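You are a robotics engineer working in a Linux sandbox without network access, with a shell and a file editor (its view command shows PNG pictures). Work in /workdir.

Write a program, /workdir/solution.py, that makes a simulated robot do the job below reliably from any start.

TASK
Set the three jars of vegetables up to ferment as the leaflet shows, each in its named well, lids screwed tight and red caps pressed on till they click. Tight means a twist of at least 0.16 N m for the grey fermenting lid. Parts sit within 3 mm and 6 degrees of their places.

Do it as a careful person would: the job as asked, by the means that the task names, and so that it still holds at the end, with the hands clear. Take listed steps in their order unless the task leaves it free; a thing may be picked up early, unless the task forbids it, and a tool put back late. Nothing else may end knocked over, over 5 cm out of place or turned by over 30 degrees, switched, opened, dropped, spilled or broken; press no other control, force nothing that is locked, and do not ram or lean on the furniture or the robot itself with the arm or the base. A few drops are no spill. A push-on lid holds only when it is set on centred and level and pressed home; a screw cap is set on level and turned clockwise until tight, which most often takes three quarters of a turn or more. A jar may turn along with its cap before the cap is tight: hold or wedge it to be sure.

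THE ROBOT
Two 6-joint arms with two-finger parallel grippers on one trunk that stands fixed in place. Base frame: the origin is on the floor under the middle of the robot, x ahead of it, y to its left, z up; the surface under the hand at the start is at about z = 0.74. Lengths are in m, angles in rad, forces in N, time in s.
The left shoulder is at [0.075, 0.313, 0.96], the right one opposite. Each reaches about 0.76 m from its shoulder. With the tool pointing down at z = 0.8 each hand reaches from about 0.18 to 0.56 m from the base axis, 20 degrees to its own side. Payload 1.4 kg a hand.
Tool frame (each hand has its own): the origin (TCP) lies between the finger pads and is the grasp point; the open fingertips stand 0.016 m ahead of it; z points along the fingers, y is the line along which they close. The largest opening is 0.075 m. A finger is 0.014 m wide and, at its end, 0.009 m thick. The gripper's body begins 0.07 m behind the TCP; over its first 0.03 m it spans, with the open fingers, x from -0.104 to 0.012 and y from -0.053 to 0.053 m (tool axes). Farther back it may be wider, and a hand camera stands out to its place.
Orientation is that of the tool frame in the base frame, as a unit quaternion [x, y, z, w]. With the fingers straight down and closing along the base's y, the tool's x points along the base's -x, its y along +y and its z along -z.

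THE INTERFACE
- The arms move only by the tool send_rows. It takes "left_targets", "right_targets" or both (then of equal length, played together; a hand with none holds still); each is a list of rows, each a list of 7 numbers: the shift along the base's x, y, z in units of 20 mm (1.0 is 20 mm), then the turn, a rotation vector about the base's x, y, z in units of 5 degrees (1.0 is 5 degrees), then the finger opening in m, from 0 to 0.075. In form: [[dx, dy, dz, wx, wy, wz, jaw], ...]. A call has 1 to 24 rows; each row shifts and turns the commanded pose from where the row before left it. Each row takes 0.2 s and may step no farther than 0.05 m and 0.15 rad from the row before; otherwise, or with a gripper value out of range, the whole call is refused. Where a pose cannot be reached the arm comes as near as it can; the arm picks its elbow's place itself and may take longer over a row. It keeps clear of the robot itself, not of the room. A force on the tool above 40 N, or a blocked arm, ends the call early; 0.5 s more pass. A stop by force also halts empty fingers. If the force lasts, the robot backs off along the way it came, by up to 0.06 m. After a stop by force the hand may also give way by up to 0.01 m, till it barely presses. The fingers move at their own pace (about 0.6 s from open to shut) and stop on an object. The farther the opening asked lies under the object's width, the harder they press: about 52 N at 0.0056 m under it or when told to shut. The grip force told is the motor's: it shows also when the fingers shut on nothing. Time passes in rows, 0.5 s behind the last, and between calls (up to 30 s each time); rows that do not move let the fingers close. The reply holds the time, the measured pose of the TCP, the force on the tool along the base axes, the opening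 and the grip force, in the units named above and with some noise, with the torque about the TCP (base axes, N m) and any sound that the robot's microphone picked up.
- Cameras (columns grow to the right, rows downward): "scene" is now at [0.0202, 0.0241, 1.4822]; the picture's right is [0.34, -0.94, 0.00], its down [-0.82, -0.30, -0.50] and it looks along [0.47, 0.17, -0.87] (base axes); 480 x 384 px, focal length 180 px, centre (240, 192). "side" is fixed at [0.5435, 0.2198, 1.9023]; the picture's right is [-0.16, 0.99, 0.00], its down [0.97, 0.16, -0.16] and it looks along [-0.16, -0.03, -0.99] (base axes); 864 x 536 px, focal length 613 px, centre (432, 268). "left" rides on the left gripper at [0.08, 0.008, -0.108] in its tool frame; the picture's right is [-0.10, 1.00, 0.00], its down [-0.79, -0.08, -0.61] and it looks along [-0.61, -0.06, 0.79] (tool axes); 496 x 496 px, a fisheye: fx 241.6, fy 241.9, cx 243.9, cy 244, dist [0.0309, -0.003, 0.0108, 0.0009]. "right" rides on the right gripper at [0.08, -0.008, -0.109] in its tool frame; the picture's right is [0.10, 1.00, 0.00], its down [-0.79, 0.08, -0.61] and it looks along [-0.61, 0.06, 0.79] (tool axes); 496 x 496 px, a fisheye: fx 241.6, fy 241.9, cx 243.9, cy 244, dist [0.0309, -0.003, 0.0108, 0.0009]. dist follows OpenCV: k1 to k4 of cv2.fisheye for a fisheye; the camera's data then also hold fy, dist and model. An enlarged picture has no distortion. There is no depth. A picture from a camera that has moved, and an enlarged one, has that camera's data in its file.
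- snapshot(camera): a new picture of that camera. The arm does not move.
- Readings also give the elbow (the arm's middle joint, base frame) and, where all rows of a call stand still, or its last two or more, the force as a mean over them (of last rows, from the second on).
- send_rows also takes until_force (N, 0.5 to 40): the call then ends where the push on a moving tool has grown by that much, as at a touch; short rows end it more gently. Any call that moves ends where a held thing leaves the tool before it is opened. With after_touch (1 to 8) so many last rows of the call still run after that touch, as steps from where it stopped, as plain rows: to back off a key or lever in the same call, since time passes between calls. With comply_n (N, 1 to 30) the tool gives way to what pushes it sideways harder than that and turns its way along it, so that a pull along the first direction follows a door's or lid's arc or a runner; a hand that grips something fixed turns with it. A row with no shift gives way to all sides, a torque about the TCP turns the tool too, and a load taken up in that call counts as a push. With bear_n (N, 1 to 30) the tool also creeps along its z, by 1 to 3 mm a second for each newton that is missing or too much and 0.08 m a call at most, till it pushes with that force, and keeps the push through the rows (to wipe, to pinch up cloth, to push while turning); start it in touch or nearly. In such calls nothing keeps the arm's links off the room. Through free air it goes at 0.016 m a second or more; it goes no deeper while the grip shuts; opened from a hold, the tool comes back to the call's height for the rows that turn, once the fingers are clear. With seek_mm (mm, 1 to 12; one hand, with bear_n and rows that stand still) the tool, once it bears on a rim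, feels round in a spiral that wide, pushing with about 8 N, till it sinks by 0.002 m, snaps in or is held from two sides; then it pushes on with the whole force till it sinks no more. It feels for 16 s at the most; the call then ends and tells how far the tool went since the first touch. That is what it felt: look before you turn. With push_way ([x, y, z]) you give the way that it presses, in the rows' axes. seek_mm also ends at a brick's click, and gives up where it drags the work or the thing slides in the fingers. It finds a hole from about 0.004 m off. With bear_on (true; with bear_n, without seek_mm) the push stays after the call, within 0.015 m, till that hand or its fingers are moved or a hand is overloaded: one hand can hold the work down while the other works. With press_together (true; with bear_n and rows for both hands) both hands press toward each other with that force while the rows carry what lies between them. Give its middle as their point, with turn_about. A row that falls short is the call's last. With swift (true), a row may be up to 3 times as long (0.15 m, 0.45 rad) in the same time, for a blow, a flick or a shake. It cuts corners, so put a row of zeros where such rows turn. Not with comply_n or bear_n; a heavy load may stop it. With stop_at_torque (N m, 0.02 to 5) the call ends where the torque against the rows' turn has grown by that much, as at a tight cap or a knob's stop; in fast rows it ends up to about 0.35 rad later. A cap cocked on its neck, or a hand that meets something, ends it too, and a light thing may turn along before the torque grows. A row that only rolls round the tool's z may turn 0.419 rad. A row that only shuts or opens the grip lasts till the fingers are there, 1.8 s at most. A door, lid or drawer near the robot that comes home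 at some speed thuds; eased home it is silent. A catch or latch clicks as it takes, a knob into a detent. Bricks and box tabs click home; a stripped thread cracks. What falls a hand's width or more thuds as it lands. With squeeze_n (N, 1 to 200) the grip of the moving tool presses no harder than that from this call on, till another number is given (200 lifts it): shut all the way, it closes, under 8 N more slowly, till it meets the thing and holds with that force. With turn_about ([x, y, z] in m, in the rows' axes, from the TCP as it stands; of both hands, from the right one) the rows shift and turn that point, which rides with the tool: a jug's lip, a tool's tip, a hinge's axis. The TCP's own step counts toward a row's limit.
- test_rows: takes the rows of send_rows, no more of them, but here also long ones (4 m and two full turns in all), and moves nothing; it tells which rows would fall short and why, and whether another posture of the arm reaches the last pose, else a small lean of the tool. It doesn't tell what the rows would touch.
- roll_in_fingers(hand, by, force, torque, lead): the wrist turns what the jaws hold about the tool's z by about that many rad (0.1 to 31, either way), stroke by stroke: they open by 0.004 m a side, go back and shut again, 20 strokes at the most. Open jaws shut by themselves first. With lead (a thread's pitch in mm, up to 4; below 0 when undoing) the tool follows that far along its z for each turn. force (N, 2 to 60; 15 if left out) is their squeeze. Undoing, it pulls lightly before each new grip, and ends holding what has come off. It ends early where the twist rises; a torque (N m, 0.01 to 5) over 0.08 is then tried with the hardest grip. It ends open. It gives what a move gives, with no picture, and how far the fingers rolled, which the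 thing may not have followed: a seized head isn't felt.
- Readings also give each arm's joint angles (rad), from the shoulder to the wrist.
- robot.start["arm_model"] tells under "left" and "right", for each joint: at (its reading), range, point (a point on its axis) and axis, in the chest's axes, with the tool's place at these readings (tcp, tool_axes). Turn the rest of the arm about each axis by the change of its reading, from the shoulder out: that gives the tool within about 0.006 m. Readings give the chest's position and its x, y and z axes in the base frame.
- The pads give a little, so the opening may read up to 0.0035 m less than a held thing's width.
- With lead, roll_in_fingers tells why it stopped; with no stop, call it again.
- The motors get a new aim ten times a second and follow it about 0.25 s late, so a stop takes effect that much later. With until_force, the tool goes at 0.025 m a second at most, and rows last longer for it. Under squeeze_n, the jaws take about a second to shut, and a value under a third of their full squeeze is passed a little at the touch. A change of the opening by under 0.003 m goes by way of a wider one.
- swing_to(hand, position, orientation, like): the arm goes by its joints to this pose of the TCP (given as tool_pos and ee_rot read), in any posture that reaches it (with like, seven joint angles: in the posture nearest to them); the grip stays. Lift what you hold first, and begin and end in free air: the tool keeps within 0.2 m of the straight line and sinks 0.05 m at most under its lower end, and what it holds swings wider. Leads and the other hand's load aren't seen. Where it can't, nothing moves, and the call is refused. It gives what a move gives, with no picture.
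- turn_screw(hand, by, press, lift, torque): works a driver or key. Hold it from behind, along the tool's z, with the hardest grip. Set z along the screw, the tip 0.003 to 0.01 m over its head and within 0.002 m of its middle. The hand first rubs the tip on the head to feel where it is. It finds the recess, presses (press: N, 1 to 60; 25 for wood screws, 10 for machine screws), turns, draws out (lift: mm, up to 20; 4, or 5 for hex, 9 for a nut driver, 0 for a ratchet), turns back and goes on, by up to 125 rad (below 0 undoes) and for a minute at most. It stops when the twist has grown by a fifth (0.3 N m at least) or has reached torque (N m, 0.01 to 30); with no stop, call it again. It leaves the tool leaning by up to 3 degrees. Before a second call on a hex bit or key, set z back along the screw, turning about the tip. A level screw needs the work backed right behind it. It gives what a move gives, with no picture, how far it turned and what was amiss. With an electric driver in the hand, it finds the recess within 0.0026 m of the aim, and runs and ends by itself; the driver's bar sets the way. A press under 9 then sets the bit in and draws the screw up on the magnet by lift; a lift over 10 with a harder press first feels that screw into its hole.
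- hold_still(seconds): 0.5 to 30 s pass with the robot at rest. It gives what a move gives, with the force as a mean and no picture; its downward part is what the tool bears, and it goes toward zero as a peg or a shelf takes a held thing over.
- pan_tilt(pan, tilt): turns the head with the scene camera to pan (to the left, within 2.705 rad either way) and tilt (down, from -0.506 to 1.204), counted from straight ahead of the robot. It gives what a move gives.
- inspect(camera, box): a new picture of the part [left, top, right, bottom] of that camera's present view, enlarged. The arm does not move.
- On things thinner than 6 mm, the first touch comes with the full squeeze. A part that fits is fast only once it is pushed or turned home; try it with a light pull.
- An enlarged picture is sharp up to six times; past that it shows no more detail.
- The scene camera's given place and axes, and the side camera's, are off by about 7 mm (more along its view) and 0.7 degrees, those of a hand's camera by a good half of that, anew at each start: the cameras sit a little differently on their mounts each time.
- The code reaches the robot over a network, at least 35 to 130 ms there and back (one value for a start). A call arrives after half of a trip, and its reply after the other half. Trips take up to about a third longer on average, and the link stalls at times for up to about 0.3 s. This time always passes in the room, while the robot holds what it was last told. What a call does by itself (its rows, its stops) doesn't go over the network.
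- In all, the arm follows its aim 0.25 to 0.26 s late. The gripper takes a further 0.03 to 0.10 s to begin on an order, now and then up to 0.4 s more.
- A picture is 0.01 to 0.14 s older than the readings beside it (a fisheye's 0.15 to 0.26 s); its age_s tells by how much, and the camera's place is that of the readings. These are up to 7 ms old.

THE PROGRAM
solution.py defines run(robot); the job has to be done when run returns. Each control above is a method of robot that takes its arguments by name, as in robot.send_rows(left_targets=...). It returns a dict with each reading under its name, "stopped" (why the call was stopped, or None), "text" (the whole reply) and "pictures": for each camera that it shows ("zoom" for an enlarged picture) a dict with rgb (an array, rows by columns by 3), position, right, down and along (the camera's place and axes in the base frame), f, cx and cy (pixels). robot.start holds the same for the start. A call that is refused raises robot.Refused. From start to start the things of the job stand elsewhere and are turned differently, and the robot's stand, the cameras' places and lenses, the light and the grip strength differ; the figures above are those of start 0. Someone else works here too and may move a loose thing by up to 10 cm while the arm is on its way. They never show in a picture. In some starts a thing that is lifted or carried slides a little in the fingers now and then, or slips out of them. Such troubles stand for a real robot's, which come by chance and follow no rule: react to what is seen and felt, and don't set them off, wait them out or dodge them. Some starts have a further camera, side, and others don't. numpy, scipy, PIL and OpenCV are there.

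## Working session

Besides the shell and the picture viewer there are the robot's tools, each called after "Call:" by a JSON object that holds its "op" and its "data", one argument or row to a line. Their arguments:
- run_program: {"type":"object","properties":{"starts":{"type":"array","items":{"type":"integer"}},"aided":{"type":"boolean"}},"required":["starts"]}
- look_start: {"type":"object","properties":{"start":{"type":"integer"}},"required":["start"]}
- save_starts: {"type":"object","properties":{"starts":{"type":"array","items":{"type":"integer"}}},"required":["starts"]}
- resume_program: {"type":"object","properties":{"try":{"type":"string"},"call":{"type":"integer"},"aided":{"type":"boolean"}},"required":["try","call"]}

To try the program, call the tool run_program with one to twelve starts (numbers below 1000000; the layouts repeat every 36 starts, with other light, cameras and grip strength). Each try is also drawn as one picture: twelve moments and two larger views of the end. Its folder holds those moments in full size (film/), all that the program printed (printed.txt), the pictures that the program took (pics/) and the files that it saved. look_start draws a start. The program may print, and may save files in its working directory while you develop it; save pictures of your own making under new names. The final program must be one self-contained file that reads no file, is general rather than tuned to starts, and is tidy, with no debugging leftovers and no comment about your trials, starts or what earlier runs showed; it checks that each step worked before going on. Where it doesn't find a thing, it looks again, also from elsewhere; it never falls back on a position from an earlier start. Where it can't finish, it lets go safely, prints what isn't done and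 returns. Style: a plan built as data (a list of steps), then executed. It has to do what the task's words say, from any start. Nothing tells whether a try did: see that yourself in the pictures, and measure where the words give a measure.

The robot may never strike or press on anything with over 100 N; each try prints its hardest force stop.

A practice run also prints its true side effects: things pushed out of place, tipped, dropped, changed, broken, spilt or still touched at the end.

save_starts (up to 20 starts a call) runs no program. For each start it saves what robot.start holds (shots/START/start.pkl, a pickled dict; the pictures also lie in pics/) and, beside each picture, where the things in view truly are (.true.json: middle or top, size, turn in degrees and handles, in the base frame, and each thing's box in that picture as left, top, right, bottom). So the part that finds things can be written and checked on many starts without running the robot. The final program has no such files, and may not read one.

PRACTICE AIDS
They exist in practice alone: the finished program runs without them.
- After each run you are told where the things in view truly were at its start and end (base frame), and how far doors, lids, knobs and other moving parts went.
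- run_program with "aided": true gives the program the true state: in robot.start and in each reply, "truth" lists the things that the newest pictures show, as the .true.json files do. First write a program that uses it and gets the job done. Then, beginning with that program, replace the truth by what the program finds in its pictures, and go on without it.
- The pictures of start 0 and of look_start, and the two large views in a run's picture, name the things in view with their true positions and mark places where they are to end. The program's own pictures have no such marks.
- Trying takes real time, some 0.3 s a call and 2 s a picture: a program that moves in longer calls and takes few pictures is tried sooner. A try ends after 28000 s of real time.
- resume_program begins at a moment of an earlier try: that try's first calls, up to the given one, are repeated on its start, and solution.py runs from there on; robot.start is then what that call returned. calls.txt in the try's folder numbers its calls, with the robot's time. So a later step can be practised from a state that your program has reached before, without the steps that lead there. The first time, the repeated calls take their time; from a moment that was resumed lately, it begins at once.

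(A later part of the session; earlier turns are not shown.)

```bash
cd /workdir/dev; cat src/20_view.py src/30_belief.py
```

```text
# ---------------------------------------------------------------------------- pictures

def sample(image, pixels):
    """An image's values at pixels (..., 2), which may lie between and outside its own."""
    flat = pixels.reshape(-1, 2).astype(np.float32)
    padded = np.pad(flat, ((0, -len(flat) % 1024 + 1024 * (len(flat) == 0)), (0, 0))).reshape(-1, 1024, 2)
    values = cv2.remap(image, padded, None, cv2.INTER_LINEAR, borderMode=cv2.BORDER_REPLICATE)
    return values.reshape((-1,) + image.shape[2:])[:len(flat)].reshape(pixels.shape[:-1] + image.shape[2:])


class View:
    """One picture with its lens; points are given in the camera's frame."""

    def __init__(self, picture):
        self.focal = np.array([picture["f"], picture.get("fy", picture["f"])], float)
        self.centre = np.array([picture["cx"], picture["cy"]], float) - 0.5
        self.fisheye = picture["dist"] if picture.get("model") == "fisheye" else None
        axes = np.array([picture["right"], picture["down"], picture["along"]], float).T
        self.told = pose(picture["position"], turn(rotvec_of(axes)))
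        self.image = cv2.GaussianBlur(np.asarray(picture["rgb"], np.float32), (0, 0), 0.7)
        self.size = np.array(self.image.shape[1::-1])
        self.open = np.zeros(self.image.shape[:2], np.uint8)
        self.open[4:-4, 4:-4] = 255
        if self.fisheye is not None:
            self.open &= cv2.circle(0 * self.open, tuple(int(c) for c in self.centre), int(1.08 * self.focal[0]), 255, -1)
        light = np.log(self.image + 6)
        self.tone = np.dstack([light[..., 0] - light[..., 1], light[..., 2] - light[..., 1], light[..., 1]])
        across, down = (cv2.Sobel(self.image, -1, *way) / 8 for way in ((1, 0), (0, 1)))
        xx, xy, yy = (across * across).sum(2), (across * down).sum(2), (down * down).sum(2)
        self.grain = max(float(np.percentile(np.sqrt(xx + yy), 25)), 0.5)
        self.lines = np.dstack([xx - yy, 2 * xy]) / (xx + yy + (3 * self.grain) ** 2)[..., None]
        self.blurred = {}

    def project(self, points):
        x, y, z = points[..., 0], points[..., 1], points[..., 2]
        if self.fisheye is None:
            scale = 1 / np.maximum(z, 1e-3)
        else:
            radius = np.sqrt(x * x + y * y) + 1e-12
            angle = np.arctan2(radius, z)
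            scale = angle * np.polyval([*self.fisheye[::-1], 1], angle * angle) / radius
        return np.stack([x * scale * self.focal[0] + self.centre[0], y * scale * self.focal[1] + self.centre[1]], -1)

    def rays(self, pixels):
        """Lines of sight of a picture without distortion."""
        flat = (pixels - self.centre) / self.focal
        return np.concatenate([flat, np.ones(flat.shape[:-1] + (1,))], -1)

    def shows(self, points):
        return (sample(self.open, self.project(points)) > 250) & (points[..., 2] > 0.02)

    def silhouette(self, corners):
        """Mask of what the hull of these corners takes up in the picture."""
        pairs = np.array(list(itertools.combinations(corners, 2)))
        points = np.linspace(pairs[:, 0], pairs[:, 1], 2 if self.fisheye is None else 7).reshape(-1, 3)
        pixels = self.project(points[points[:, 2] > 0.01]).clip(-3000, 3000).round().astype(np.int32)
        mask = np.zeros_like(self.open)
        return cv2.fillConvexPoly(mask, cv2.convexHull(pixels), 1) > 0 if len(pixels) else mask > 0

    def only(self, mask):
        """A copy that has no lines outside the mask."""
        rest = copy.copy(self)
        rest.lines, rest.blurred = self.lines * cv2.erode(mask.astype(np.uint8), np.ones((5, 5)))[..., None], {}
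        return rest

    def trace(self, frames, rows):
        """Where outline rows fall for these poses in the camera's frame: points, pixels, normals."""
        points = carry(frames, rows[:, :3])
        pixels = self.project(points)
        x, y = np.moveaxis(self.project(carry(frames, rows[:, :3] + 1e-4 * rows[:, 3:])) - pixels, -1, 0)
        length = np.sqrt(x * x + y * y) + 1e-12
        return points, pixels, np.stack([-y / length, x / length], -1)

    def flow(self, frame, points):
        """How the pixels of a frame's points move with a twist of that frame: (n, 2, 6)."""
        seen = carry(frame, points)
        pixels = self.project(seen)
        shift = np.stack([self.project(seen + 1e-6 * axis) - pixels for axis in frame[:3, :3].T], -1) / 1e-6
        return np.concatenate([shift, np.cross(points[:, None], shift)], -1)

    def support(self, pixels, normals, blur):
        """How well lines of the picture run along these points, from -1 to 1."""
        blur = round(float(blur), 1)
        if blur not in self.blurred:
            self.blurred[blur] = cv2.GaussianBlur(self.lines, (0, 0), blur)
        lines = sample(self.blurred[blur], pixels)
        x, y = normals[..., 0], normals[..., 1]
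        return lines[..., 0] * (x * x - y * y) + lines[..., 1] * 2 * x * y

    def edges(self, pixels, normals, reach):
        """Offset along each normal to the likeliest edge near by, and the trust in it."""
        steps = span(1.5 * reach + 1.5, 0.5)
        aside = normals[:, None, None, ::-1] * [-1, 1] * np.array([-1, 0, 1])[:, None]
        probes = pixels[:, None, None] + steps[:, None, None] * normals[:, None, None] + aside
        strip = sample(self.image, probes)
        slope = norm((strip[:, 2:] - strip[:, :-2]).mean(2), axis=2)
        before, here, after, steps = slope[:, :-2], slope[:, 1:-1], slope[:, 2:], steps[2:-2]
        square = (here ** 2 - 0.7 * ((strip[:, 2:-2, 2] - strip[:, 2:-2, 0]) ** 2).sum(2)).clip(0)
        merit = square ** 0.25 * np.exp(-0.5 * (steps / reach) ** 2) * (here >= before) * (here > after)
        best = np.arange(len(pixels)), merit.argmax(1)
        between = (before - after)[best] / ((before - 2 * here + after)[best] - 1e-9)
        strength = square[best] * (merit[best] > 0)
        return steps[best[1]] + 0.25 * between.clip(-1, 1), strength / (strength + (3 * self.grain) ** 2)


def fit_outline(view, frame, draw, twist, prior, reaches):
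    """Twist of a frame that lays its outline on the picture's edges.

    draw(frame) gives the outline's rows. Returns the twist, what the picture alone tells of
    it (an information matrix and vector), the share of the outline that fits, and its points.
    """
    firmness = np.linalg.inv(prior + 1e-12 * np.eye(6))
    for reach in reaches:
        moved = frame @ nudge(twist)
        rows = draw(moved)
        if len(rows) < 10:
            return twist, np.zeros((6, 6)), np.zeros(6), 0.0, rows[:, :3]
        _, pixels, normals = view.trace(moved, rows)
        offsets, trust = view.edges(pixels, normals, reach)
        slopes = np.einsum("ni,nij->nj", normals, view.flow(moved, rows[:, :3]))
        offsets = offsets + slopes @ twist
        for _ in range(4):
            misses = offsets - slopes @ twist
            weights = trust / (1 + (misses / (0.5 * reach + 0.3)) ** 2) ** 2 / (0.5 * reach + 0.3) ** 2
            information, pull = slopes.T @ (weights[:, None] * slopes), slopes.T @ (weights * offsets)
            twist = np.linalg.solve(information + firmness, pull)
    return twist, information, pull, float((trust * (abs(misses) < 1.1)).mean()), rows[:, :3]


def search_outline(view, frame, rows, prior):
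    """The twist, among those that the prior allows, whose outline the picture supports best."""
    rows = rows[::max(len(rows) // 120, 1)]
    flow = view.flow(frame, rows[:, :3]).reshape(-1, 6)
    root = np.linalg.cholesky(prior + 1e-12 * np.eye(6))
    _, pixels_per_sigma, ways = np.linalg.svd(flow @ root / np.sqrt(len(rows)), full_matrices=False)
    _, pixels, normals = view.trace(frame, rows)
    best, halves = np.zeros(4), 3.5 * pixels_per_sigma[:4]
    ways = root @ ways[:4].T / pixels_per_sigma[:4]
    while halves.max() > 2.5:
        step = 1.5
        while np.prod(2 * np.ceil(halves / step) * (halves > step) + 1) > 5000:
            step *= 1.2
        tries = best + grid(*[span(half * (half > step), step) for half in halves])
        if halves.max() > 20:
            _, moved, turned = view.trace(frame @ nudge(tries @ ways.T), rows)
        else:
            _, pixels, turned = view.trace(frame @ nudge(ways @ best), rows)
            moved = pixels + ((tries - best) @ ways.T @ flow.T).reshape(len(tries), -1, 2)
        score = view.support(moved, turned, 0.6 * step).mean(1)
        best = tries[(score * np.exp(-0.015 * ((tries / pixels_per_sigma[:4]) ** 2).sum(1))).argmax()]
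        halves = np.minimum(halves, 1.5 * step)
    return ways @ best


# ---------------------------------------------------------------------------- what is known

class Belief:
    """One Gaussian over all small unknowns: errors of arms and cameras, places of things."""

    SIZE = 320

    def __init__(self):
        self.mean, self.cov, self.used = np.zeros(self.SIZE), np.zeros((self.SIZE, self.SIZE)), 0

    def add(self, spread):
        part = slice(self.used, self.used + len(spread))
        self.used = part.stop
        self.loosen(part, spread, keep=0.0)
        return part

    def loosen(self, part, spread, keep=1.0):
        """Keeps a share of what is known of a part, and adds this spread to it."""
        self.mean[part] *= keep
        self.cov[part] *= keep
        self.cov[:, part] *= keep
        self.cov[part, part] += np.diag(np.square(spread))

    def spread(self, slopes):
        return slopes @ self.cov @ slopes.T

    def absorb(self, slopes, information, pull):
        """Takes in a measurement of slopes @ error, given as an information matrix and vector."""
        shared = self.cov @ slopes.T
        gain = shared @ np.linalg.inv(np.eye(len(pull)) + information @ slopes @ shared)
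        self.mean += gain @ pull
        self.cov -= gain @ information @ shared.T
        self.cov = (self.cov + self.cov.T) / 2

    def join(self, located, part):
        """Appends a part's small shift and turn to a (pose, slopes) pair."""
        frame, slopes = located[0] @ nudge(self.mean[part]), located[1].copy()
        slopes[:, part] += adjoint(frame)
        return frame, slopes


def fixed(frame):
    return frame, np.zeros((6, Belief.SIZE))


def shifted(located, frame):
    return located[0] @ frame, located[1]


def relative(located, base):
    """Pose of one frame in another, and the slopes of its twist in its own axes."""
    return inverse(base[0]) @ located[0], adjoint(inverse(located[0])) @ (located[1] - base[1])


def spreads(across, up, tilt, twirl=0.0):
    """Spread of a pose, from mm and degrees."""
    return np.array([across * MM, across * MM, up * MM, tilt * DEG, tilt * DEG, twirl * DEG])


class Thing:
    """Something on the table, on another thing or in a hand."""

    def __init__(self, belief, kind, colour=None):
        self.belief, self.kind, self.colour, self.shape = belief, kind, colour or kind, SHAPES[kind]
        self.part = belief.add(np.zeros(6))
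        self.parent, self.pivot, self.rest = None, np.eye(4), np.eye(4)
        self.known, self.home, self.play = False, False, np.zeros(6)

    def put(self, parent, seat, spread, play, pivot=None):
        """Takes it to be at seat in the parent's frame, to within spread, or play if it is disturbed.

        Both are about pivot, in that frame's axes.
        """
        self.parent, self.known, self.home, self.play = parent, True, False, play
        self.pivot = pose(seat[:3, 3] if pivot is None else pivot)
        self.rest = inverse(self.pivot) @ seat
        self.belief.loosen(self.part, spread, keep=0.0)

    def locate(self):
        base = self.parent.locate() if self.parent else fixed(np.eye(4))
        return shifted(self.belief.join(shifted(base, self.pivot), self.part), self.rest)

    @property
    def frame(self):
        return self.locate()[0]

    @property
    def middle(self):
        return (self.frame @ [0, 0, self.shape.height / 2, 1])[:3]

    def is_known(self):
        return self.known and (not isinstance(self.parent, Thing) or self.parent.is_known())

    def in_hand(self):
        return isinstance(self.parent, ArmModel)

    def is_loose(self):
        return self.known and self.parent is None and not self.shape.prism


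class ArmModel:
    """Where a hand and its camera truly are, given the motors' readings."""

    WANDER = spreads(1.2, 1.2, 0.25, 0.25)
    USUAL_LEVERS = np.array([0.0, 0.42, 0.26, 0.03, 0.0, 0.0])

    def __init__(self, belief, side, start):
        self.belief, self.side = belief, side
        self.offsets = belief.add(np.full(6, 0.045))
        self.flex = belief.add([0.0, 0.04, 0.06, 0.06, 0.06, 0.0])
        self.foot = belief.add(spreads(8, 8, 0.6))
        self.wander = belief.add(self.WANDER)
        self.mount = belief.add(spreads(4, 9, 0.4, 0.4))
        self.camera_in_tool = inverse(self.read_tool(start)) @ View(start["pictures"][side]).told
        self.joints = solve_joints(side, self.read_tool(start))
        self.opening = start[side + "_grip_width"]

    def read_tool(self, reply):
        axes = Rotation.from_quat(reply[self.side + "_ee_rot"]).as_matrix()
        return pose(reply[self.side + "_tool_pos"], axes)

    def follow(self, told_tool):
        """Takes a new reading; what the model leaves out changes with the way gone."""
        joints = solve_joints(self.side, told_tool)
        keep = np.exp(-norm(joints - self.joints))
        self.belief.loosen(self.wander, self.WANDER * np.sqrt(1 - keep ** 2), keep)
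        self.joints = joints

    def levers(self, joints):
        """The lever of the hand's weight about each joint, less the usual one."""
        points, axes, tool = chain(self.side, joints)
        mass = (tool @ [-0.04, 0, -0.1, 1])[..., None, :3]
        return (axes * np.cross(UP, mass - points)).sum(-1) - self.USUAL_LEVERS

    def bent(self, joints):
        return self.belief.mean[self.offsets] + self.belief.mean[self.flex] * self.levers(joints)

    def foot_error(self):
        foot = pose(ARM_FOOT[self.side])
        return shifted(self.belief.join(fixed(foot), self.foot), inverse(foot))

    def links_at(self, joints):
        """True joint points and tool pose for these readings."""
        foot = self.foot_error()[0]
        points, _, tool = chain(self.side, joints + self.bent(joints))
        return carry(foot, points), foot @ tool @ nudge(self.belief.mean[self.wander])

    def joints_for(self, tool):
        """Readings at which the tool truly has this pose."""
        plain = inverse(self.foot_error()[0]) @ tool @ inverse(nudge(self.belief.mean[self.wander]))
        true = solve_joints(self.side, plain)
        joints = true - self.bent(true - self.bent(true - self.belief.mean[self.offsets]))
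        joints[..., 2] = np.where(true[..., 2] < FOREARM_BEND + 0.1, 0.0, joints[..., 2])
        return joints

    def locate(self, joints=None):
        joints = self.joints if joints is None else joints
        foot, slopes = self.foot_error()
        points, axes, tool = chain(self.side, joints + self.bent(joints))
        slopes[:, self.offsets] = adjoint(foot) @ np.c_[np.cross(points, axes), axes].T
        slopes[:, self.flex] = slopes[:, self.offsets] * self.levers(joints)
        return self.belief.join((foot @ tool, slopes), self.wander)

    def locate_camera(self):
        return self.belief.join(shifted(self.locate(), self.camera_in_tool), self.mount)

    @property
    def frame(self):
        return self.locate()[0]
```

```bash
cd /workdir/dev; cat src/40_sight.py
```

```text
# ---------------------------------------------------------------------------- seeing

class Look:
    """A picture, the way to locate its camera, and the colour that the table has in it."""

    def __init__(self, view, locate, table_tone):
        self.view, self.locate, self.table_tone, self.colours = view, locate, table_tone, {}

    def local(self, points):
        return carry(inverse(self.locate()[0]), points)

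    def likeness(self, colour, points):
        """How much the picture has this colour at these points of the room, from 0 to 1."""
        if colour not in self.colours:
            vivid = norm(COLOURS[colour][:2])
            leeway = [0.07 + 0.17 * vivid, 0.07 + 0.17 * vivid, 0.24 + 0.3 * min(vivid, 0.6)]
            apart = (self.view.tone - self.table_tone - COLOURS[colour]) / leeway
            self.colours[colour] = np.exp(-0.5 * (apart ** 2).sum(-1)).astype(np.float32)
        return sample(self.colours[colour], self.view.project(self.local(points)))


@dataclass
class Fit:
    twist: np.ndarray
    information: np.ndarray
    pull: np.ndarray
    share: float
    points: np.ndarray
    likeness: float = 0.0


class Sight:
    """Finds the things with the head's and the hands' cameras and keeps track of them."""

    FURNITURE = ("leaflet", "stand", "rack")
    PARTS = ("jar", "cap", "float", "weight", "lid", "airlock")

    def __init__(self, robot, belief, arms):
        self.robot, self.belief, self.arms = robot, belief, arms
        self.head = belief.add(spreads(7, 14, 0.7, 0.7))
        self.lens = {name: View(robot.start["pictures"][name]) for name in ("scene", *arms)}
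        self.tones, self.table, self.aimed, self.mirages = {}, None, set(), []
        self.things = [Thing(belief, kind) for kind in self.FURNITURE]
        self.things += [Thing(belief, kind, name) for kind in ("well", "jar") for name in VEGETABLES]
        self.things += [Thing(belief, kind) for kind in self.PARTS[1:] for _ in VEGETABLES]

    def all(self, kind):
        return [thing for thing in self.things if thing.kind == kind]

    def one(self, kind, colour=None):
        return next(thing for thing in self.all(kind) if colour in (None, thing.colour))

    def placed(self):
        """The things whose place is known, with their poses."""
        return [(thing, thing.frame) for thing in self.things if thing.is_known()]

    def lose(self, thing):
        """Forgets where a thing is, and with it all that sat on it."""
        thing.known, thing.parent, thing.home = False, None, False
        for other in self.things:
            if other.parent is thing:
                self.lose(other)

    def inside_table(self, points):
        """How far points lie inside the table's edges."""
        sides = unit(np.roll(self.table, -1, 0) - self.table)
        offsets = points[..., None, :2] - self.table
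        return (sides[:, 0] * offsets[..., 1] - sides[:, 1] * offsets[..., 0]).min(-1)

    def table_points(self, step, margin=0.0):
        low, high = self.table.min(0), self.table.max(0)
        points = grid(np.arange(low[0], high[0], step), np.arange(low[1], high[1], step), [TABLE_Z])
        return points[self.inside_table(points) > margin]

    def cells(self, across, along):
        """The corners of the table's parts, when it is divided so; they overlap a little."""
        sides = sorted((self.table[1] - self.table[0], self.table[3] - self.table[0]), key=norm)
        sides = np.array(sides) / [[across], [along]]
        cells = grid(range(across), range(along))[:, None] + grid([-0.06, 1.06], [-0.06, 1.06])
        return np.insert(self.table[0] + cells @ sides, 2, TABLE_Z, axis=-1)

    def onto_furniture(self, points):
        """Points of the table, lifted onto the stand or the rack where they lie under one."""
        for thing, frame in self.placed():
            if thing.kind in ("stand", "rack"):
                under = shape_distance(thing.shape, carry(inverse(frame), points + 0.008 * UP)) < 0
                points = points + under[:, None] * thing.shape.height * UP
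        return points

    # ---- taking pictures

    def take(self, camera, box=None):
        if box is None:
            view = View(self.robot.snapshot(camera=camera)["pictures"][camera])
            self.lens[camera] = view
        else:
            view = View(self.robot.inspect(camera=camera, box=[float(edge) for edge in box])["pictures"]["zoom"])
        if camera == "scene":
            look = Look(view, lambda: self.belief.join(fixed(view.told), self.head), None)
        else:
            arm = self.arms[camera]
            arm.follow(view.told @ inverse(arm.camera_in_tool))
            look = Look(view, arm.locate_camera, None)
        if self.table is None:
            self.table = self.find_table(look)
        points = look.local(self.table_points(0.012))
        tones = sample(view.tone, view.project(points))[view.shows(points)]
        tones = tones[(tones[:, 1] - tones[:, 0] > 0.1) & (tones[:, 2] > 4.0)]
        if len(tones) > 40:
            blue = tones[:, 1] - tones[:, 0]
            self.tones[camera] = np.median(tones[blue > 0.75 * np.percentile(blue, 80)], 0)
        look.table_tone = self.tones.get(camera, self.tones.get("scene"))
        return look

    def box_round(self, camera, points, least):
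        """A box of the camera's shape round these points of its frame, at least that many pixels high."""
        lens = self.lens[camera]
        pixels = lens.project(points)
        shape = lens.size / lens.size[1]
        half = shape * min(max((np.ptp(pixels, axis=0) / shape).max(), least), 0.75 * lens.size[1]) / 2
        middle = np.clip((pixels.min(0) + pixels.max(0)) / 2, half, lens.size - half)
        return np.r_[middle - half, middle + half]

    @staticmethod
    def find_table(look):
        """Corners of the table, the large blue patch, counter-clockwise."""
        tone = cv2.GaussianBlur(look.view.tone, (0, 0), 1.0)
        blue = np.where(tone[..., 2] > np.percentile(tone[..., 2], 35), tone[..., 1] - tone[..., 0], -1)
        patch = (blue > np.percentile(blue, 97) - 0.12).astype(np.uint8)
        patch = cv2.morphologyEx(cv2.morphologyEx(patch, cv2.MORPH_OPEN, np.ones((3, 3))), cv2.MORPH_CLOSE, np.ones((7, 7)))
        _, labels, stats, _ = cv2.connectedComponentsWithStats(patch)
        if len(stats) < 2:
            raise Trouble("the table is not in view")
        camera = look.locate()[0]
        rays = look.view.rays(np.argwhere(labels == 1 + stats[1:, cv2.CC_STAT_AREA].argmax())[:, ::-1]) @ camera[:3, :3].T
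        points = camera[:2, 3] + rays[:, :2] * (TABLE_Z - camera[2, 3]) / rays[:, 2:]
        corners = cv2.boxPoints(cv2.minAreaRect(points.astype(np.float32))).astype(float)
        return corners[np.argsort(np.arctan2(*(corners - corners.mean(0)).T[::-1]))]

    # ---- measuring things that are roughly known

    def unhidden(self, look, points, others):
        """Which of these points of the room the picture shows, given the other things."""
        camera = look.locate()[0]
        shown = look.view.shows(carry(inverse(camera), points))
        middle, eye = points.mean(0), camera[:3, 3]
        reach, way = norm(points - middle, axis=1).max() + 0.11, unit(eye - middle)
        for other, frame in others:
            if other.shape.prism or norm(np.cross(frame[:3, 3] - middle, way)) < reach:
                local = carry(inverse(frame), np.r_[points, [eye]])
                shown &= ~hidden_by(other.shape, local[:-1], local[-1])
        return shown

    def visible_outline(self, look, shape, frame, others):
        """The rows of a shape's outline that show with it at this pose, and their share of all."""
        eye = (inverse(frame) @ look.locate()[0])[:3, 3]
        rows = outline(shape, eye, 2.5 * norm(eye) / look.view.focal[0])
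        shown = self.unhidden(look, carry(frame, rows[:, :3]), others)
        return rows[shown], shown.mean()

    def fit(self, look, thing, frame, prior, others):
        """Fits a thing's outline, starting from this pose in the room."""
        camera = look.locate()[0]
        seen = inverse(camera) @ frame
        rows = self.visible_outline(look, thing.shape, frame, others)[0]
        twist = search_outline(look.view, seen, rows, prior) if len(rows) >= 10 else np.zeros(6)
        fit = Fit(*fit_outline(look.view, seen, lambda at: self.visible_outline(look, thing.shape, camera @ at, others)[0],
                               twist, prior, (2.0, 1.3, 1.0)))
        if thing.shape.dye and not (thing.known and thing.parent):
            points = carry(frame @ nudge(fit.twist), np.array(thing.shape.dye) * MM)
            likeness = look.likeness(thing.colour, points)[self.unhidden(look, points, others)]
            if len(likeness) > 3:
                fit.likeness = likeness.mean()
                fit.share *= min((0.65 if thing.known else 0.4) + 2 * fit.likeness, 1.0)
        return fit

    def absorb(self, look, seen, slopes, fit, doubt=1.0):
        """Takes a fit in, no firmer than the outline's model deserves."""
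        points = carry(seen, fit.points)
        middle, size = points.mean(0), norm(points.std(0))
        blur = doubt * np.hypot(0.3 * norm(middle) / look.view.focal[0], 0.12 * MM)
        floor = np.diag([blur ** 2] * 3 + [(1.5 * blur / size) ** 2] * 3)
        floor[:3, :3] += np.outer(middle, middle) * (0.7 * blur / size) ** 2
        about = adjoint(inverse(seen) @ pose(middle))
        damping = np.linalg.inv(np.eye(6) + fit.information @ about @ floor @ about.T)
        self.belief.absorb(slopes, damping @ fit.information, damping @ fit.pull)

    def measure(self, look, thing, placed):
        """Whether a thing is where it is thought to be, or close by; None if the picture cannot tell."""
        others = [entry for entry in placed if entry[0] is not thing]
        frame = thing.frame
        seen, slopes = relative(thing.locate(), look.locate())
        rows, showing = self.visible_outline(look, thing.shape, frame, others)
        if len(rows) < 16 or (showing < 0.3 and not thing.shape.prism):
            return None
        fit = self.fit(look, thing, frame, self.belief.spread(slopes), others)
        if fit.share < 0.7 and showing > 0.5:
            play = slopes[:, thing.part] * thing.play
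            wider = self.fit(look, thing, frame, self.belief.spread(slopes) + play @ play.T, others)
            if wider.share > max(fit.share + 0.15, 0.6):
                self.belief.loosen(thing.part, thing.play)
                fit = wider
        if fit.share < 0.45:
            return False if showing > 0.7 and len(rows) > 30 and fit.share * fit.likeness < 0.15 else None
        self.absorb(look, seen, slopes, fit, (1.0 if fit.share > 0.65 else 3.0) * (5 if thing.kind in ("rack", "leaflet") else 1))
        return True

    def register(self, look, placed):
        """Lays the outlines of all things on the picture at once, where the camera's place is too vague."""
        world, middles = [np.zeros((0, 6))], []
        for thing, frame in placed:
            if thing.kind not in ("rack", "leaflet") and not thing.in_hand():
                rows = self.visible_outline(look, thing.shape, frame, [entry for entry in placed if entry[0] is not thing])[0]
                world.append(np.c_[carry(frame, rows[:, :3]), rows[:, 3:] @ frame[:3, :3].T])
                middles += [(len(rows) * (thing.kind != "stand"), thing)]
        world = np.concatenate(world)
        if len(world) < 60:
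            return
        frame, moves = max(middles, key=lambda entry: entry[0])[1].locate()
        moves = np.r_[(adjoint(pose(-frame[:3, 3])) @ moves)[:3], 0 * moves[3:]]
        seen, slopes = relative((np.eye(4), moves), look.locate())
        prior, flow = self.belief.spread(slopes), look.view.flow(seen, world[::10, :3])
        if np.einsum("nij,jk,nik->", flow, prior, flow) / len(flow) < 6 ** 2:
            return
        twist = search_outline(look.view, seen, world, prior)
        fit = Fit(*fit_outline(look.view, seen, lambda at: world[look.view.shows(carry(at, world[:, :3]))],
                               twist, prior, (4.0, 3.0, 2.0, 1.5)))
        if fit.share > 0.3:
            self.absorb(look, seen, slopes, fit, 5.0)

    def observe(self, look, things):
        """Measures these things in one picture; tells of each whether it is there."""
        self.register(look, self.placed())
        verdicts = {}
        for thing in things:
            if thing.is_known():
                verdicts[thing] = self.measure(look, thing, self.placed())
        return verdicts

    # ---- finding things anew

    def scan(self, look, thing, places, stance):
        """The best of these places for a thing in one stance: a list of (score, pose)."""
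        shape, camera = thing.shape, look.locate()[0]
        places = places[look.view.shows(look.local(places + (stance @ [0, 0, shape.height / 2, 1])[:3]))]
        colour = np.ones(len(places))
        if shape.dye:
            dye = carry(stance, np.array(shape.dye) * MM)
            for some in (dye[::len(dye) // 3], dye):
                colour = look.likeness(thing.colour, places[:, None] + some).mean(1) if len(places) else colour
                places, colour = places[colour > 0.2], colour[colour > 0.2]
        if not len(places):
            return []
        best = np.argsort(-colour)[:400 if shape.prism else None]
        places, colour = places[best], colour[best]
        frames = pose(places) @ stance
        eyes = (inverse(frames) @ camera)[:, :3, 3]
        facing, usual = np.arctan2(eyes[:, 1], eyes[:, 0]), np.median(eyes, 0)
        turned = frames @ spin((facing - np.arctan2(usual[1], usual[0])) * (not shape.prism))
        rows = outline(shape, usual, 2 * MM)
        points, pixels, normals = look.view.trace(inverse(camera) @ turned, rows[::max(len(rows) // 60, 1)])
        shown = look.view.shows(points)
        blur = max((2.4 if shape.prism else 1.6) * MM * look.view.focal[0] / norm(usual), 1.0)
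        score = (look.view.support(pixels, normals, blur) * shown).sum(1) / np.maximum(shown.sum(1), 0.8 * shown.shape[1])
        score *= np.minimum(0.3 + 1.4 * colour, 1)
        found = []
        while score.max() > 0.15 and len(found) < 6:
            found.append((score.max(), frames[score.argmax()]))
            score[norm(places - places[score.argmax()], axis=1) < (0.05 if shape.prism else 0.012)] = 0
        return found

    def discover(self, looks, rests, wanted, trials):
        """Looks for these like things, by trials of (places, stance), and takes the best fits for them."""
        shape, placed, fits = wanted[0].shape, self.placed(), []
        finds = [(score, look, frame) for look, rest in zip(looks, rests) for trial in trials
                 for score, frame in self.scan(rest, wanted[0], *trial)]
        for score, look, frame in sorted(finds, key=lambda find: -find[0]):
            rivals = sum(norm((fit[2] - frame) @ [0, 0, shape.height / 2, 1]) < 0.03 for fit in fits)
            if len(fits) < 8 * len(wanted) and rivals < 5 and self.is_vacant(shape, frame, placed):
                about = adjoint(pose(axes=frame[:3, :3].T)) * self.table_spread(shape, frame, 4, 3)
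                fit = self.fit(look, wanted[0], frame, about @ about.T, placed)
                showing = self.visible_outline(look, shape, frame, placed)[1]
                fits.append((fit.share * min(showing + 0.35, 1.0) * min(0.6 + 1.2 * score, 1.0), look, frame @ nudge(fit.twist)))
        waiting = list(wanted)
        for merit, look, frame in sorted(fits, key=lambda fit: -fit[0]):
            if waiting and merit > (0.45 if shape.dye else 0.55) and self.is_vacant(shape, frame, self.placed()):
                self.lay(waiting[-1], frame, 25)
                self.adopt(look, waiting.pop())

    @staticmethod
    def table_spread(shape, frame, across, twirl):
        """Spread of something that rests on the table; upright round things have no turn to speak of."""
        return spreads(across, 0.3, 0.2, twirl if shape.prism or lean(frame) > 1 else 0.0)

    def lay(self, thing, frame, across):
        """Takes a thing to rest on the table, to within so many mm."""
        thing.put(None, frame, self.table_spread(thing.shape, frame, across, 5), self.table_spread(thing.shape, frame, 10, 6))

    def adopt(self, look, thing):
        """Ties a thing that was just found to the picture that it was found in."""
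        seen, slopes = relative(thing.locate(), look.locate())
        play = slopes[:, thing.part] * thing.play / 8
        others = [entry for entry in self.placed() if entry[0] is not thing]
        self.absorb(look, seen, slopes, self.fit(look, thing, thing.frame, play @ play.T + 1e-8 * np.eye(6), others))

    @staticmethod
    def is_vacant(shape, frame, placed):
        """Whether a shape at this pose would leave the known things their room."""
        core = [(0, 0, shape.height / 2 / MM)] + [point for radius, bottom, top in shape.bodies
                                                  for point in ring(0.7 * radius, (bottom + top) / 2, 6)]
        core = carry(frame, np.array(core) * MM)
        return all(shape_distance(other.shape, carry(inverse(at), core)).min() > 0 for other, at in placed)

    def missing(self, kind):
        """Groups of like things of a kind whose place is not known."""
        lost = [thing for thing in self.all(kind) if not thing.known]
        return [[thing for thing in lost if thing.colour == colour] for colour in dict.fromkeys(t.colour for t in lost)]

    def unexplained(self, look):
        """A picture with only those lines left that lie on the table and belong to no known thing."""
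        free = look.view.silhouette(look.local(np.c_[self.table, np.full(4, TABLE_Z)]))
        for thing, frame in self.placed():
            if thing.kind != "well":
                free &= ~look.view.silhouette(look.local(carry(frame, hull_of(thing.shape))))
        return Look(look.view.only(free), look.locate, look.table_tone)

    def promising(self, looks, thing, places, height):
        """The places over which a picture shows the thing's colour or, for a clear one, edges unaccounted for."""
        points, keep = places + height * UP, np.zeros(len(places), bool)
        for look in looks:
            local = look.local(points)
            if thing.shape.dye:
                aside = thing.shape.bodies[0][0] * 0.7 * MM * np.array(ring(1, 0, 3))
                likely = look.likeness(thing.colour, points[:, None] + aside).mean(1) > 0.15
            else:
                blur = 7 * MM * look.view.focal[0] / np.median(local[:, 2].clip(0.1))
                likely = sample(cv2.GaussianBlur(norm(look.view.lines, axis=2), (0, 0), blur), look.view.project(local)) > 0.17
            keep |= likely & look.view.shows(local)
        for kind, place in self.mirages:
            keep &= (kind != thing.kind) | (norm(places[:, :2] - place[:2], axis=1) > 0.02)
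        return places[keep]

    def search(self, looks, kinds, near=None):
        """Finds what is missing of these kinds, standing or fallen over, in these pictures."""
        for wanted in [group for kind in kinds for group in self.missing(kind)]:
            thing, shape = wanted[0], wanted[0].shape
            rests = looks if shape.dye else [self.unexplained(look) for look in looks]
            places = self.table_points(0.008 if shape.prism else 0.0035)
            if near is not None:
                places = places[norm(places[:, :2] - near[:2], axis=1) < 0.2]
            if shape.prism:
                trials = [(places, stance) for stance in spin(span(0.7 if thing.kind == "leaflet" else np.pi / 2, 0.05))]
            else:
                places = self.onto_furniture(places)
                height = shape.dye[0][2] * MM if shape.dye else 0.65 * shape.height
                trials = [(self.promising(rests, thing, places, height), np.eye(4))]
            if thing.kind in ("jar", "airlock", "float"):
                radius = shape.bodies[-1][0] * MM
                lying = pose([-shape.height / 2, 0, radius], turn([0, np.pi / 2, 0]))
                places = self.promising(rests, thing, places[::2], radius)
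                trials += [(places, stance) for stance in spin(np.arange(12 if thing.kind == "float" else 24) * np.pi / 12) @ lying]
            self.discover(looks, rests, wanted, trials)

    def name_wells(self, looks):
        """Gives each well of the stand the vegetable whose colour its floor has."""
        stand = self.one("stand")
        seats = pose([[0, step * WELL_PITCH, WELL_FLOOR] for step in (-1, 0, 1)])
        floors = carry(stand.frame @ seats, np.array(ring(8, 0)) * MM)
        likeness = np.max([[(look.likeness(name, floors) * look.view.shows(look.local(floors))).mean(1)
                            for name in VEGETABLES] for look in looks], 0)
        order = max(itertools.permutations(range(3)), key=lambda order: likeness[range(3), order].sum())
        if np.sort(likeness[range(3), order])[1] < 0.15:
            raise Trouble("the wells' colours are not to be seen")
        for name, index in zip(VEGETABLES, order):
            self.one("well", name).put(stand, seats[index], spreads(0.15, 0.1, 0.1), np.zeros(6))

    def survey(self):
        """Checks all things with the head's camera and looks for the missing; the arms must be aside."""
        camera = self.take("scene").locate()[0]
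        stand = self.one("stand")
        before = stand.frame

        def zoom(corners):
            return self.take("scene", self.box_round("scene", carry(inverse(camera), np.r_[corners, corners + 0.08 * UP]), 70))

        whole = zoom(self.cells(1, 1)[0])
        for thing, there in self.observe(whole, [self.one(kind) for kind in self.FURNITURE]).items():
            thing.known = there is not False
        self.search([whole], self.FURNITURE)
        if not stand.known:
            raise Trouble("the stand is not to be seen")
        if (stand.frame.T @ before)[0, 0] < 0:
            stand.rest = stand.rest @ spin(np.pi)
        looks = [zoom(corners) for corners in self.cells(2, 3)]
        if not self.one("well").known:
            self.name_wells(looks)
        verdicts = [self.observe(look, self.things) for look in looks]
        for thing in self.things:
            said = [verdict.get(thing) for verdict in verdicts]
            if (thing.parent is None or thing.kind == "cap") and not thing.shape.prism and False in said and True not in said:
                self.lose(thing)
        self.search(looks, self.PARTS)

    # ---- the hands' cameras

    def hand_look(self, side, box=None):
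        """A picture of a hand's camera in which the gripper itself is left out."""
        arm = self.arms[side]
        if side not in self.aimed:
            self.aim_camera(arm)
        look = self.take(side, box)
        tool = relative(arm.locate(), look.locate())[0]
        for corners in (on_finger(FINGER_HULL, arm.opening, 1), on_finger(FINGER_HULL, arm.opening, -1), np.array(PALM_HULL) * MM):
            look.view.open[look.view.silhouette(carry(tool, corners))] = 0
        return look

    def aim_camera(self, arm):
        """Learns from the open fingertips how a hand's camera sits on its mount."""
        rows = finger_outline(arm.opening)
        look = self.take(arm.side, self.box_round(arm.side, carry(inverse(arm.camera_in_tool), rows[:, :3]), 200))
        seen, slopes = relative(arm.locate(), look.locate())
        prior = self.belief.spread(slopes)
        twist = search_outline(look.view, seen, rows, prior)
        fit = Fit(*fit_outline(look.view, seen, lambda at: rows, twist, prior, (4.0, 3.0, 2.0, 1.3, 1.0)))
        if fit.share > 0.7:
            self.absorb(look, seen, slopes, fit)
            self.aimed.add(arm.side)

    def glance(self, side):
        """Measures all that a hand's whole picture shows; gives the picture and the verdicts."""
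        look = self.hand_look(side)
        eye = look.locate()[0][:3, 3]
        near = [thing for thing, frame in self.placed()
                if thing.kind not in ("rack", "leaflet") and norm(frame[:3, 3] - eye) < 0.5]
        plainness = {"stand": 0, "well": 2, "jar": 2, "airlock": 3}
        return look, self.observe(look, sorted(near, key=lambda thing: (plainness.get(thing.kind, 1), norm(thing.middle - eye))))

    def comb(self, side, corners):
        """Looks for all that is missing in a hand's enlarged picture of a part of the table."""
        self.glance(side)
        camera = self.arms[side].locate_camera()[0]
        look = self.hand_look(side, self.box_round(side, carry(inverse(camera), corners), 120))
        self.search([look], self.PARTS, corners.mean(0))

    def peer(self, side, things, context=()):
        """Measures these things in an enlarged picture of a hand's camera."""
        camera = self.arms[side].locate_camera()[0]
        points = np.concatenate([carry(thing.frame, outline(thing.shape, (inverse(thing.frame) @ camera)[:3, 3], 0.004)[:, :3])
                                 for thing in things])
        points = (points[:, None] + 0.01 * np.r_[np.eye(3), -np.eye(3)]).reshape(-1, 3)
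        look = self.hand_look(side, self.box_round(side, carry(inverse(camera), points), 120))
        return self.observe(look, [*context, *things])
```

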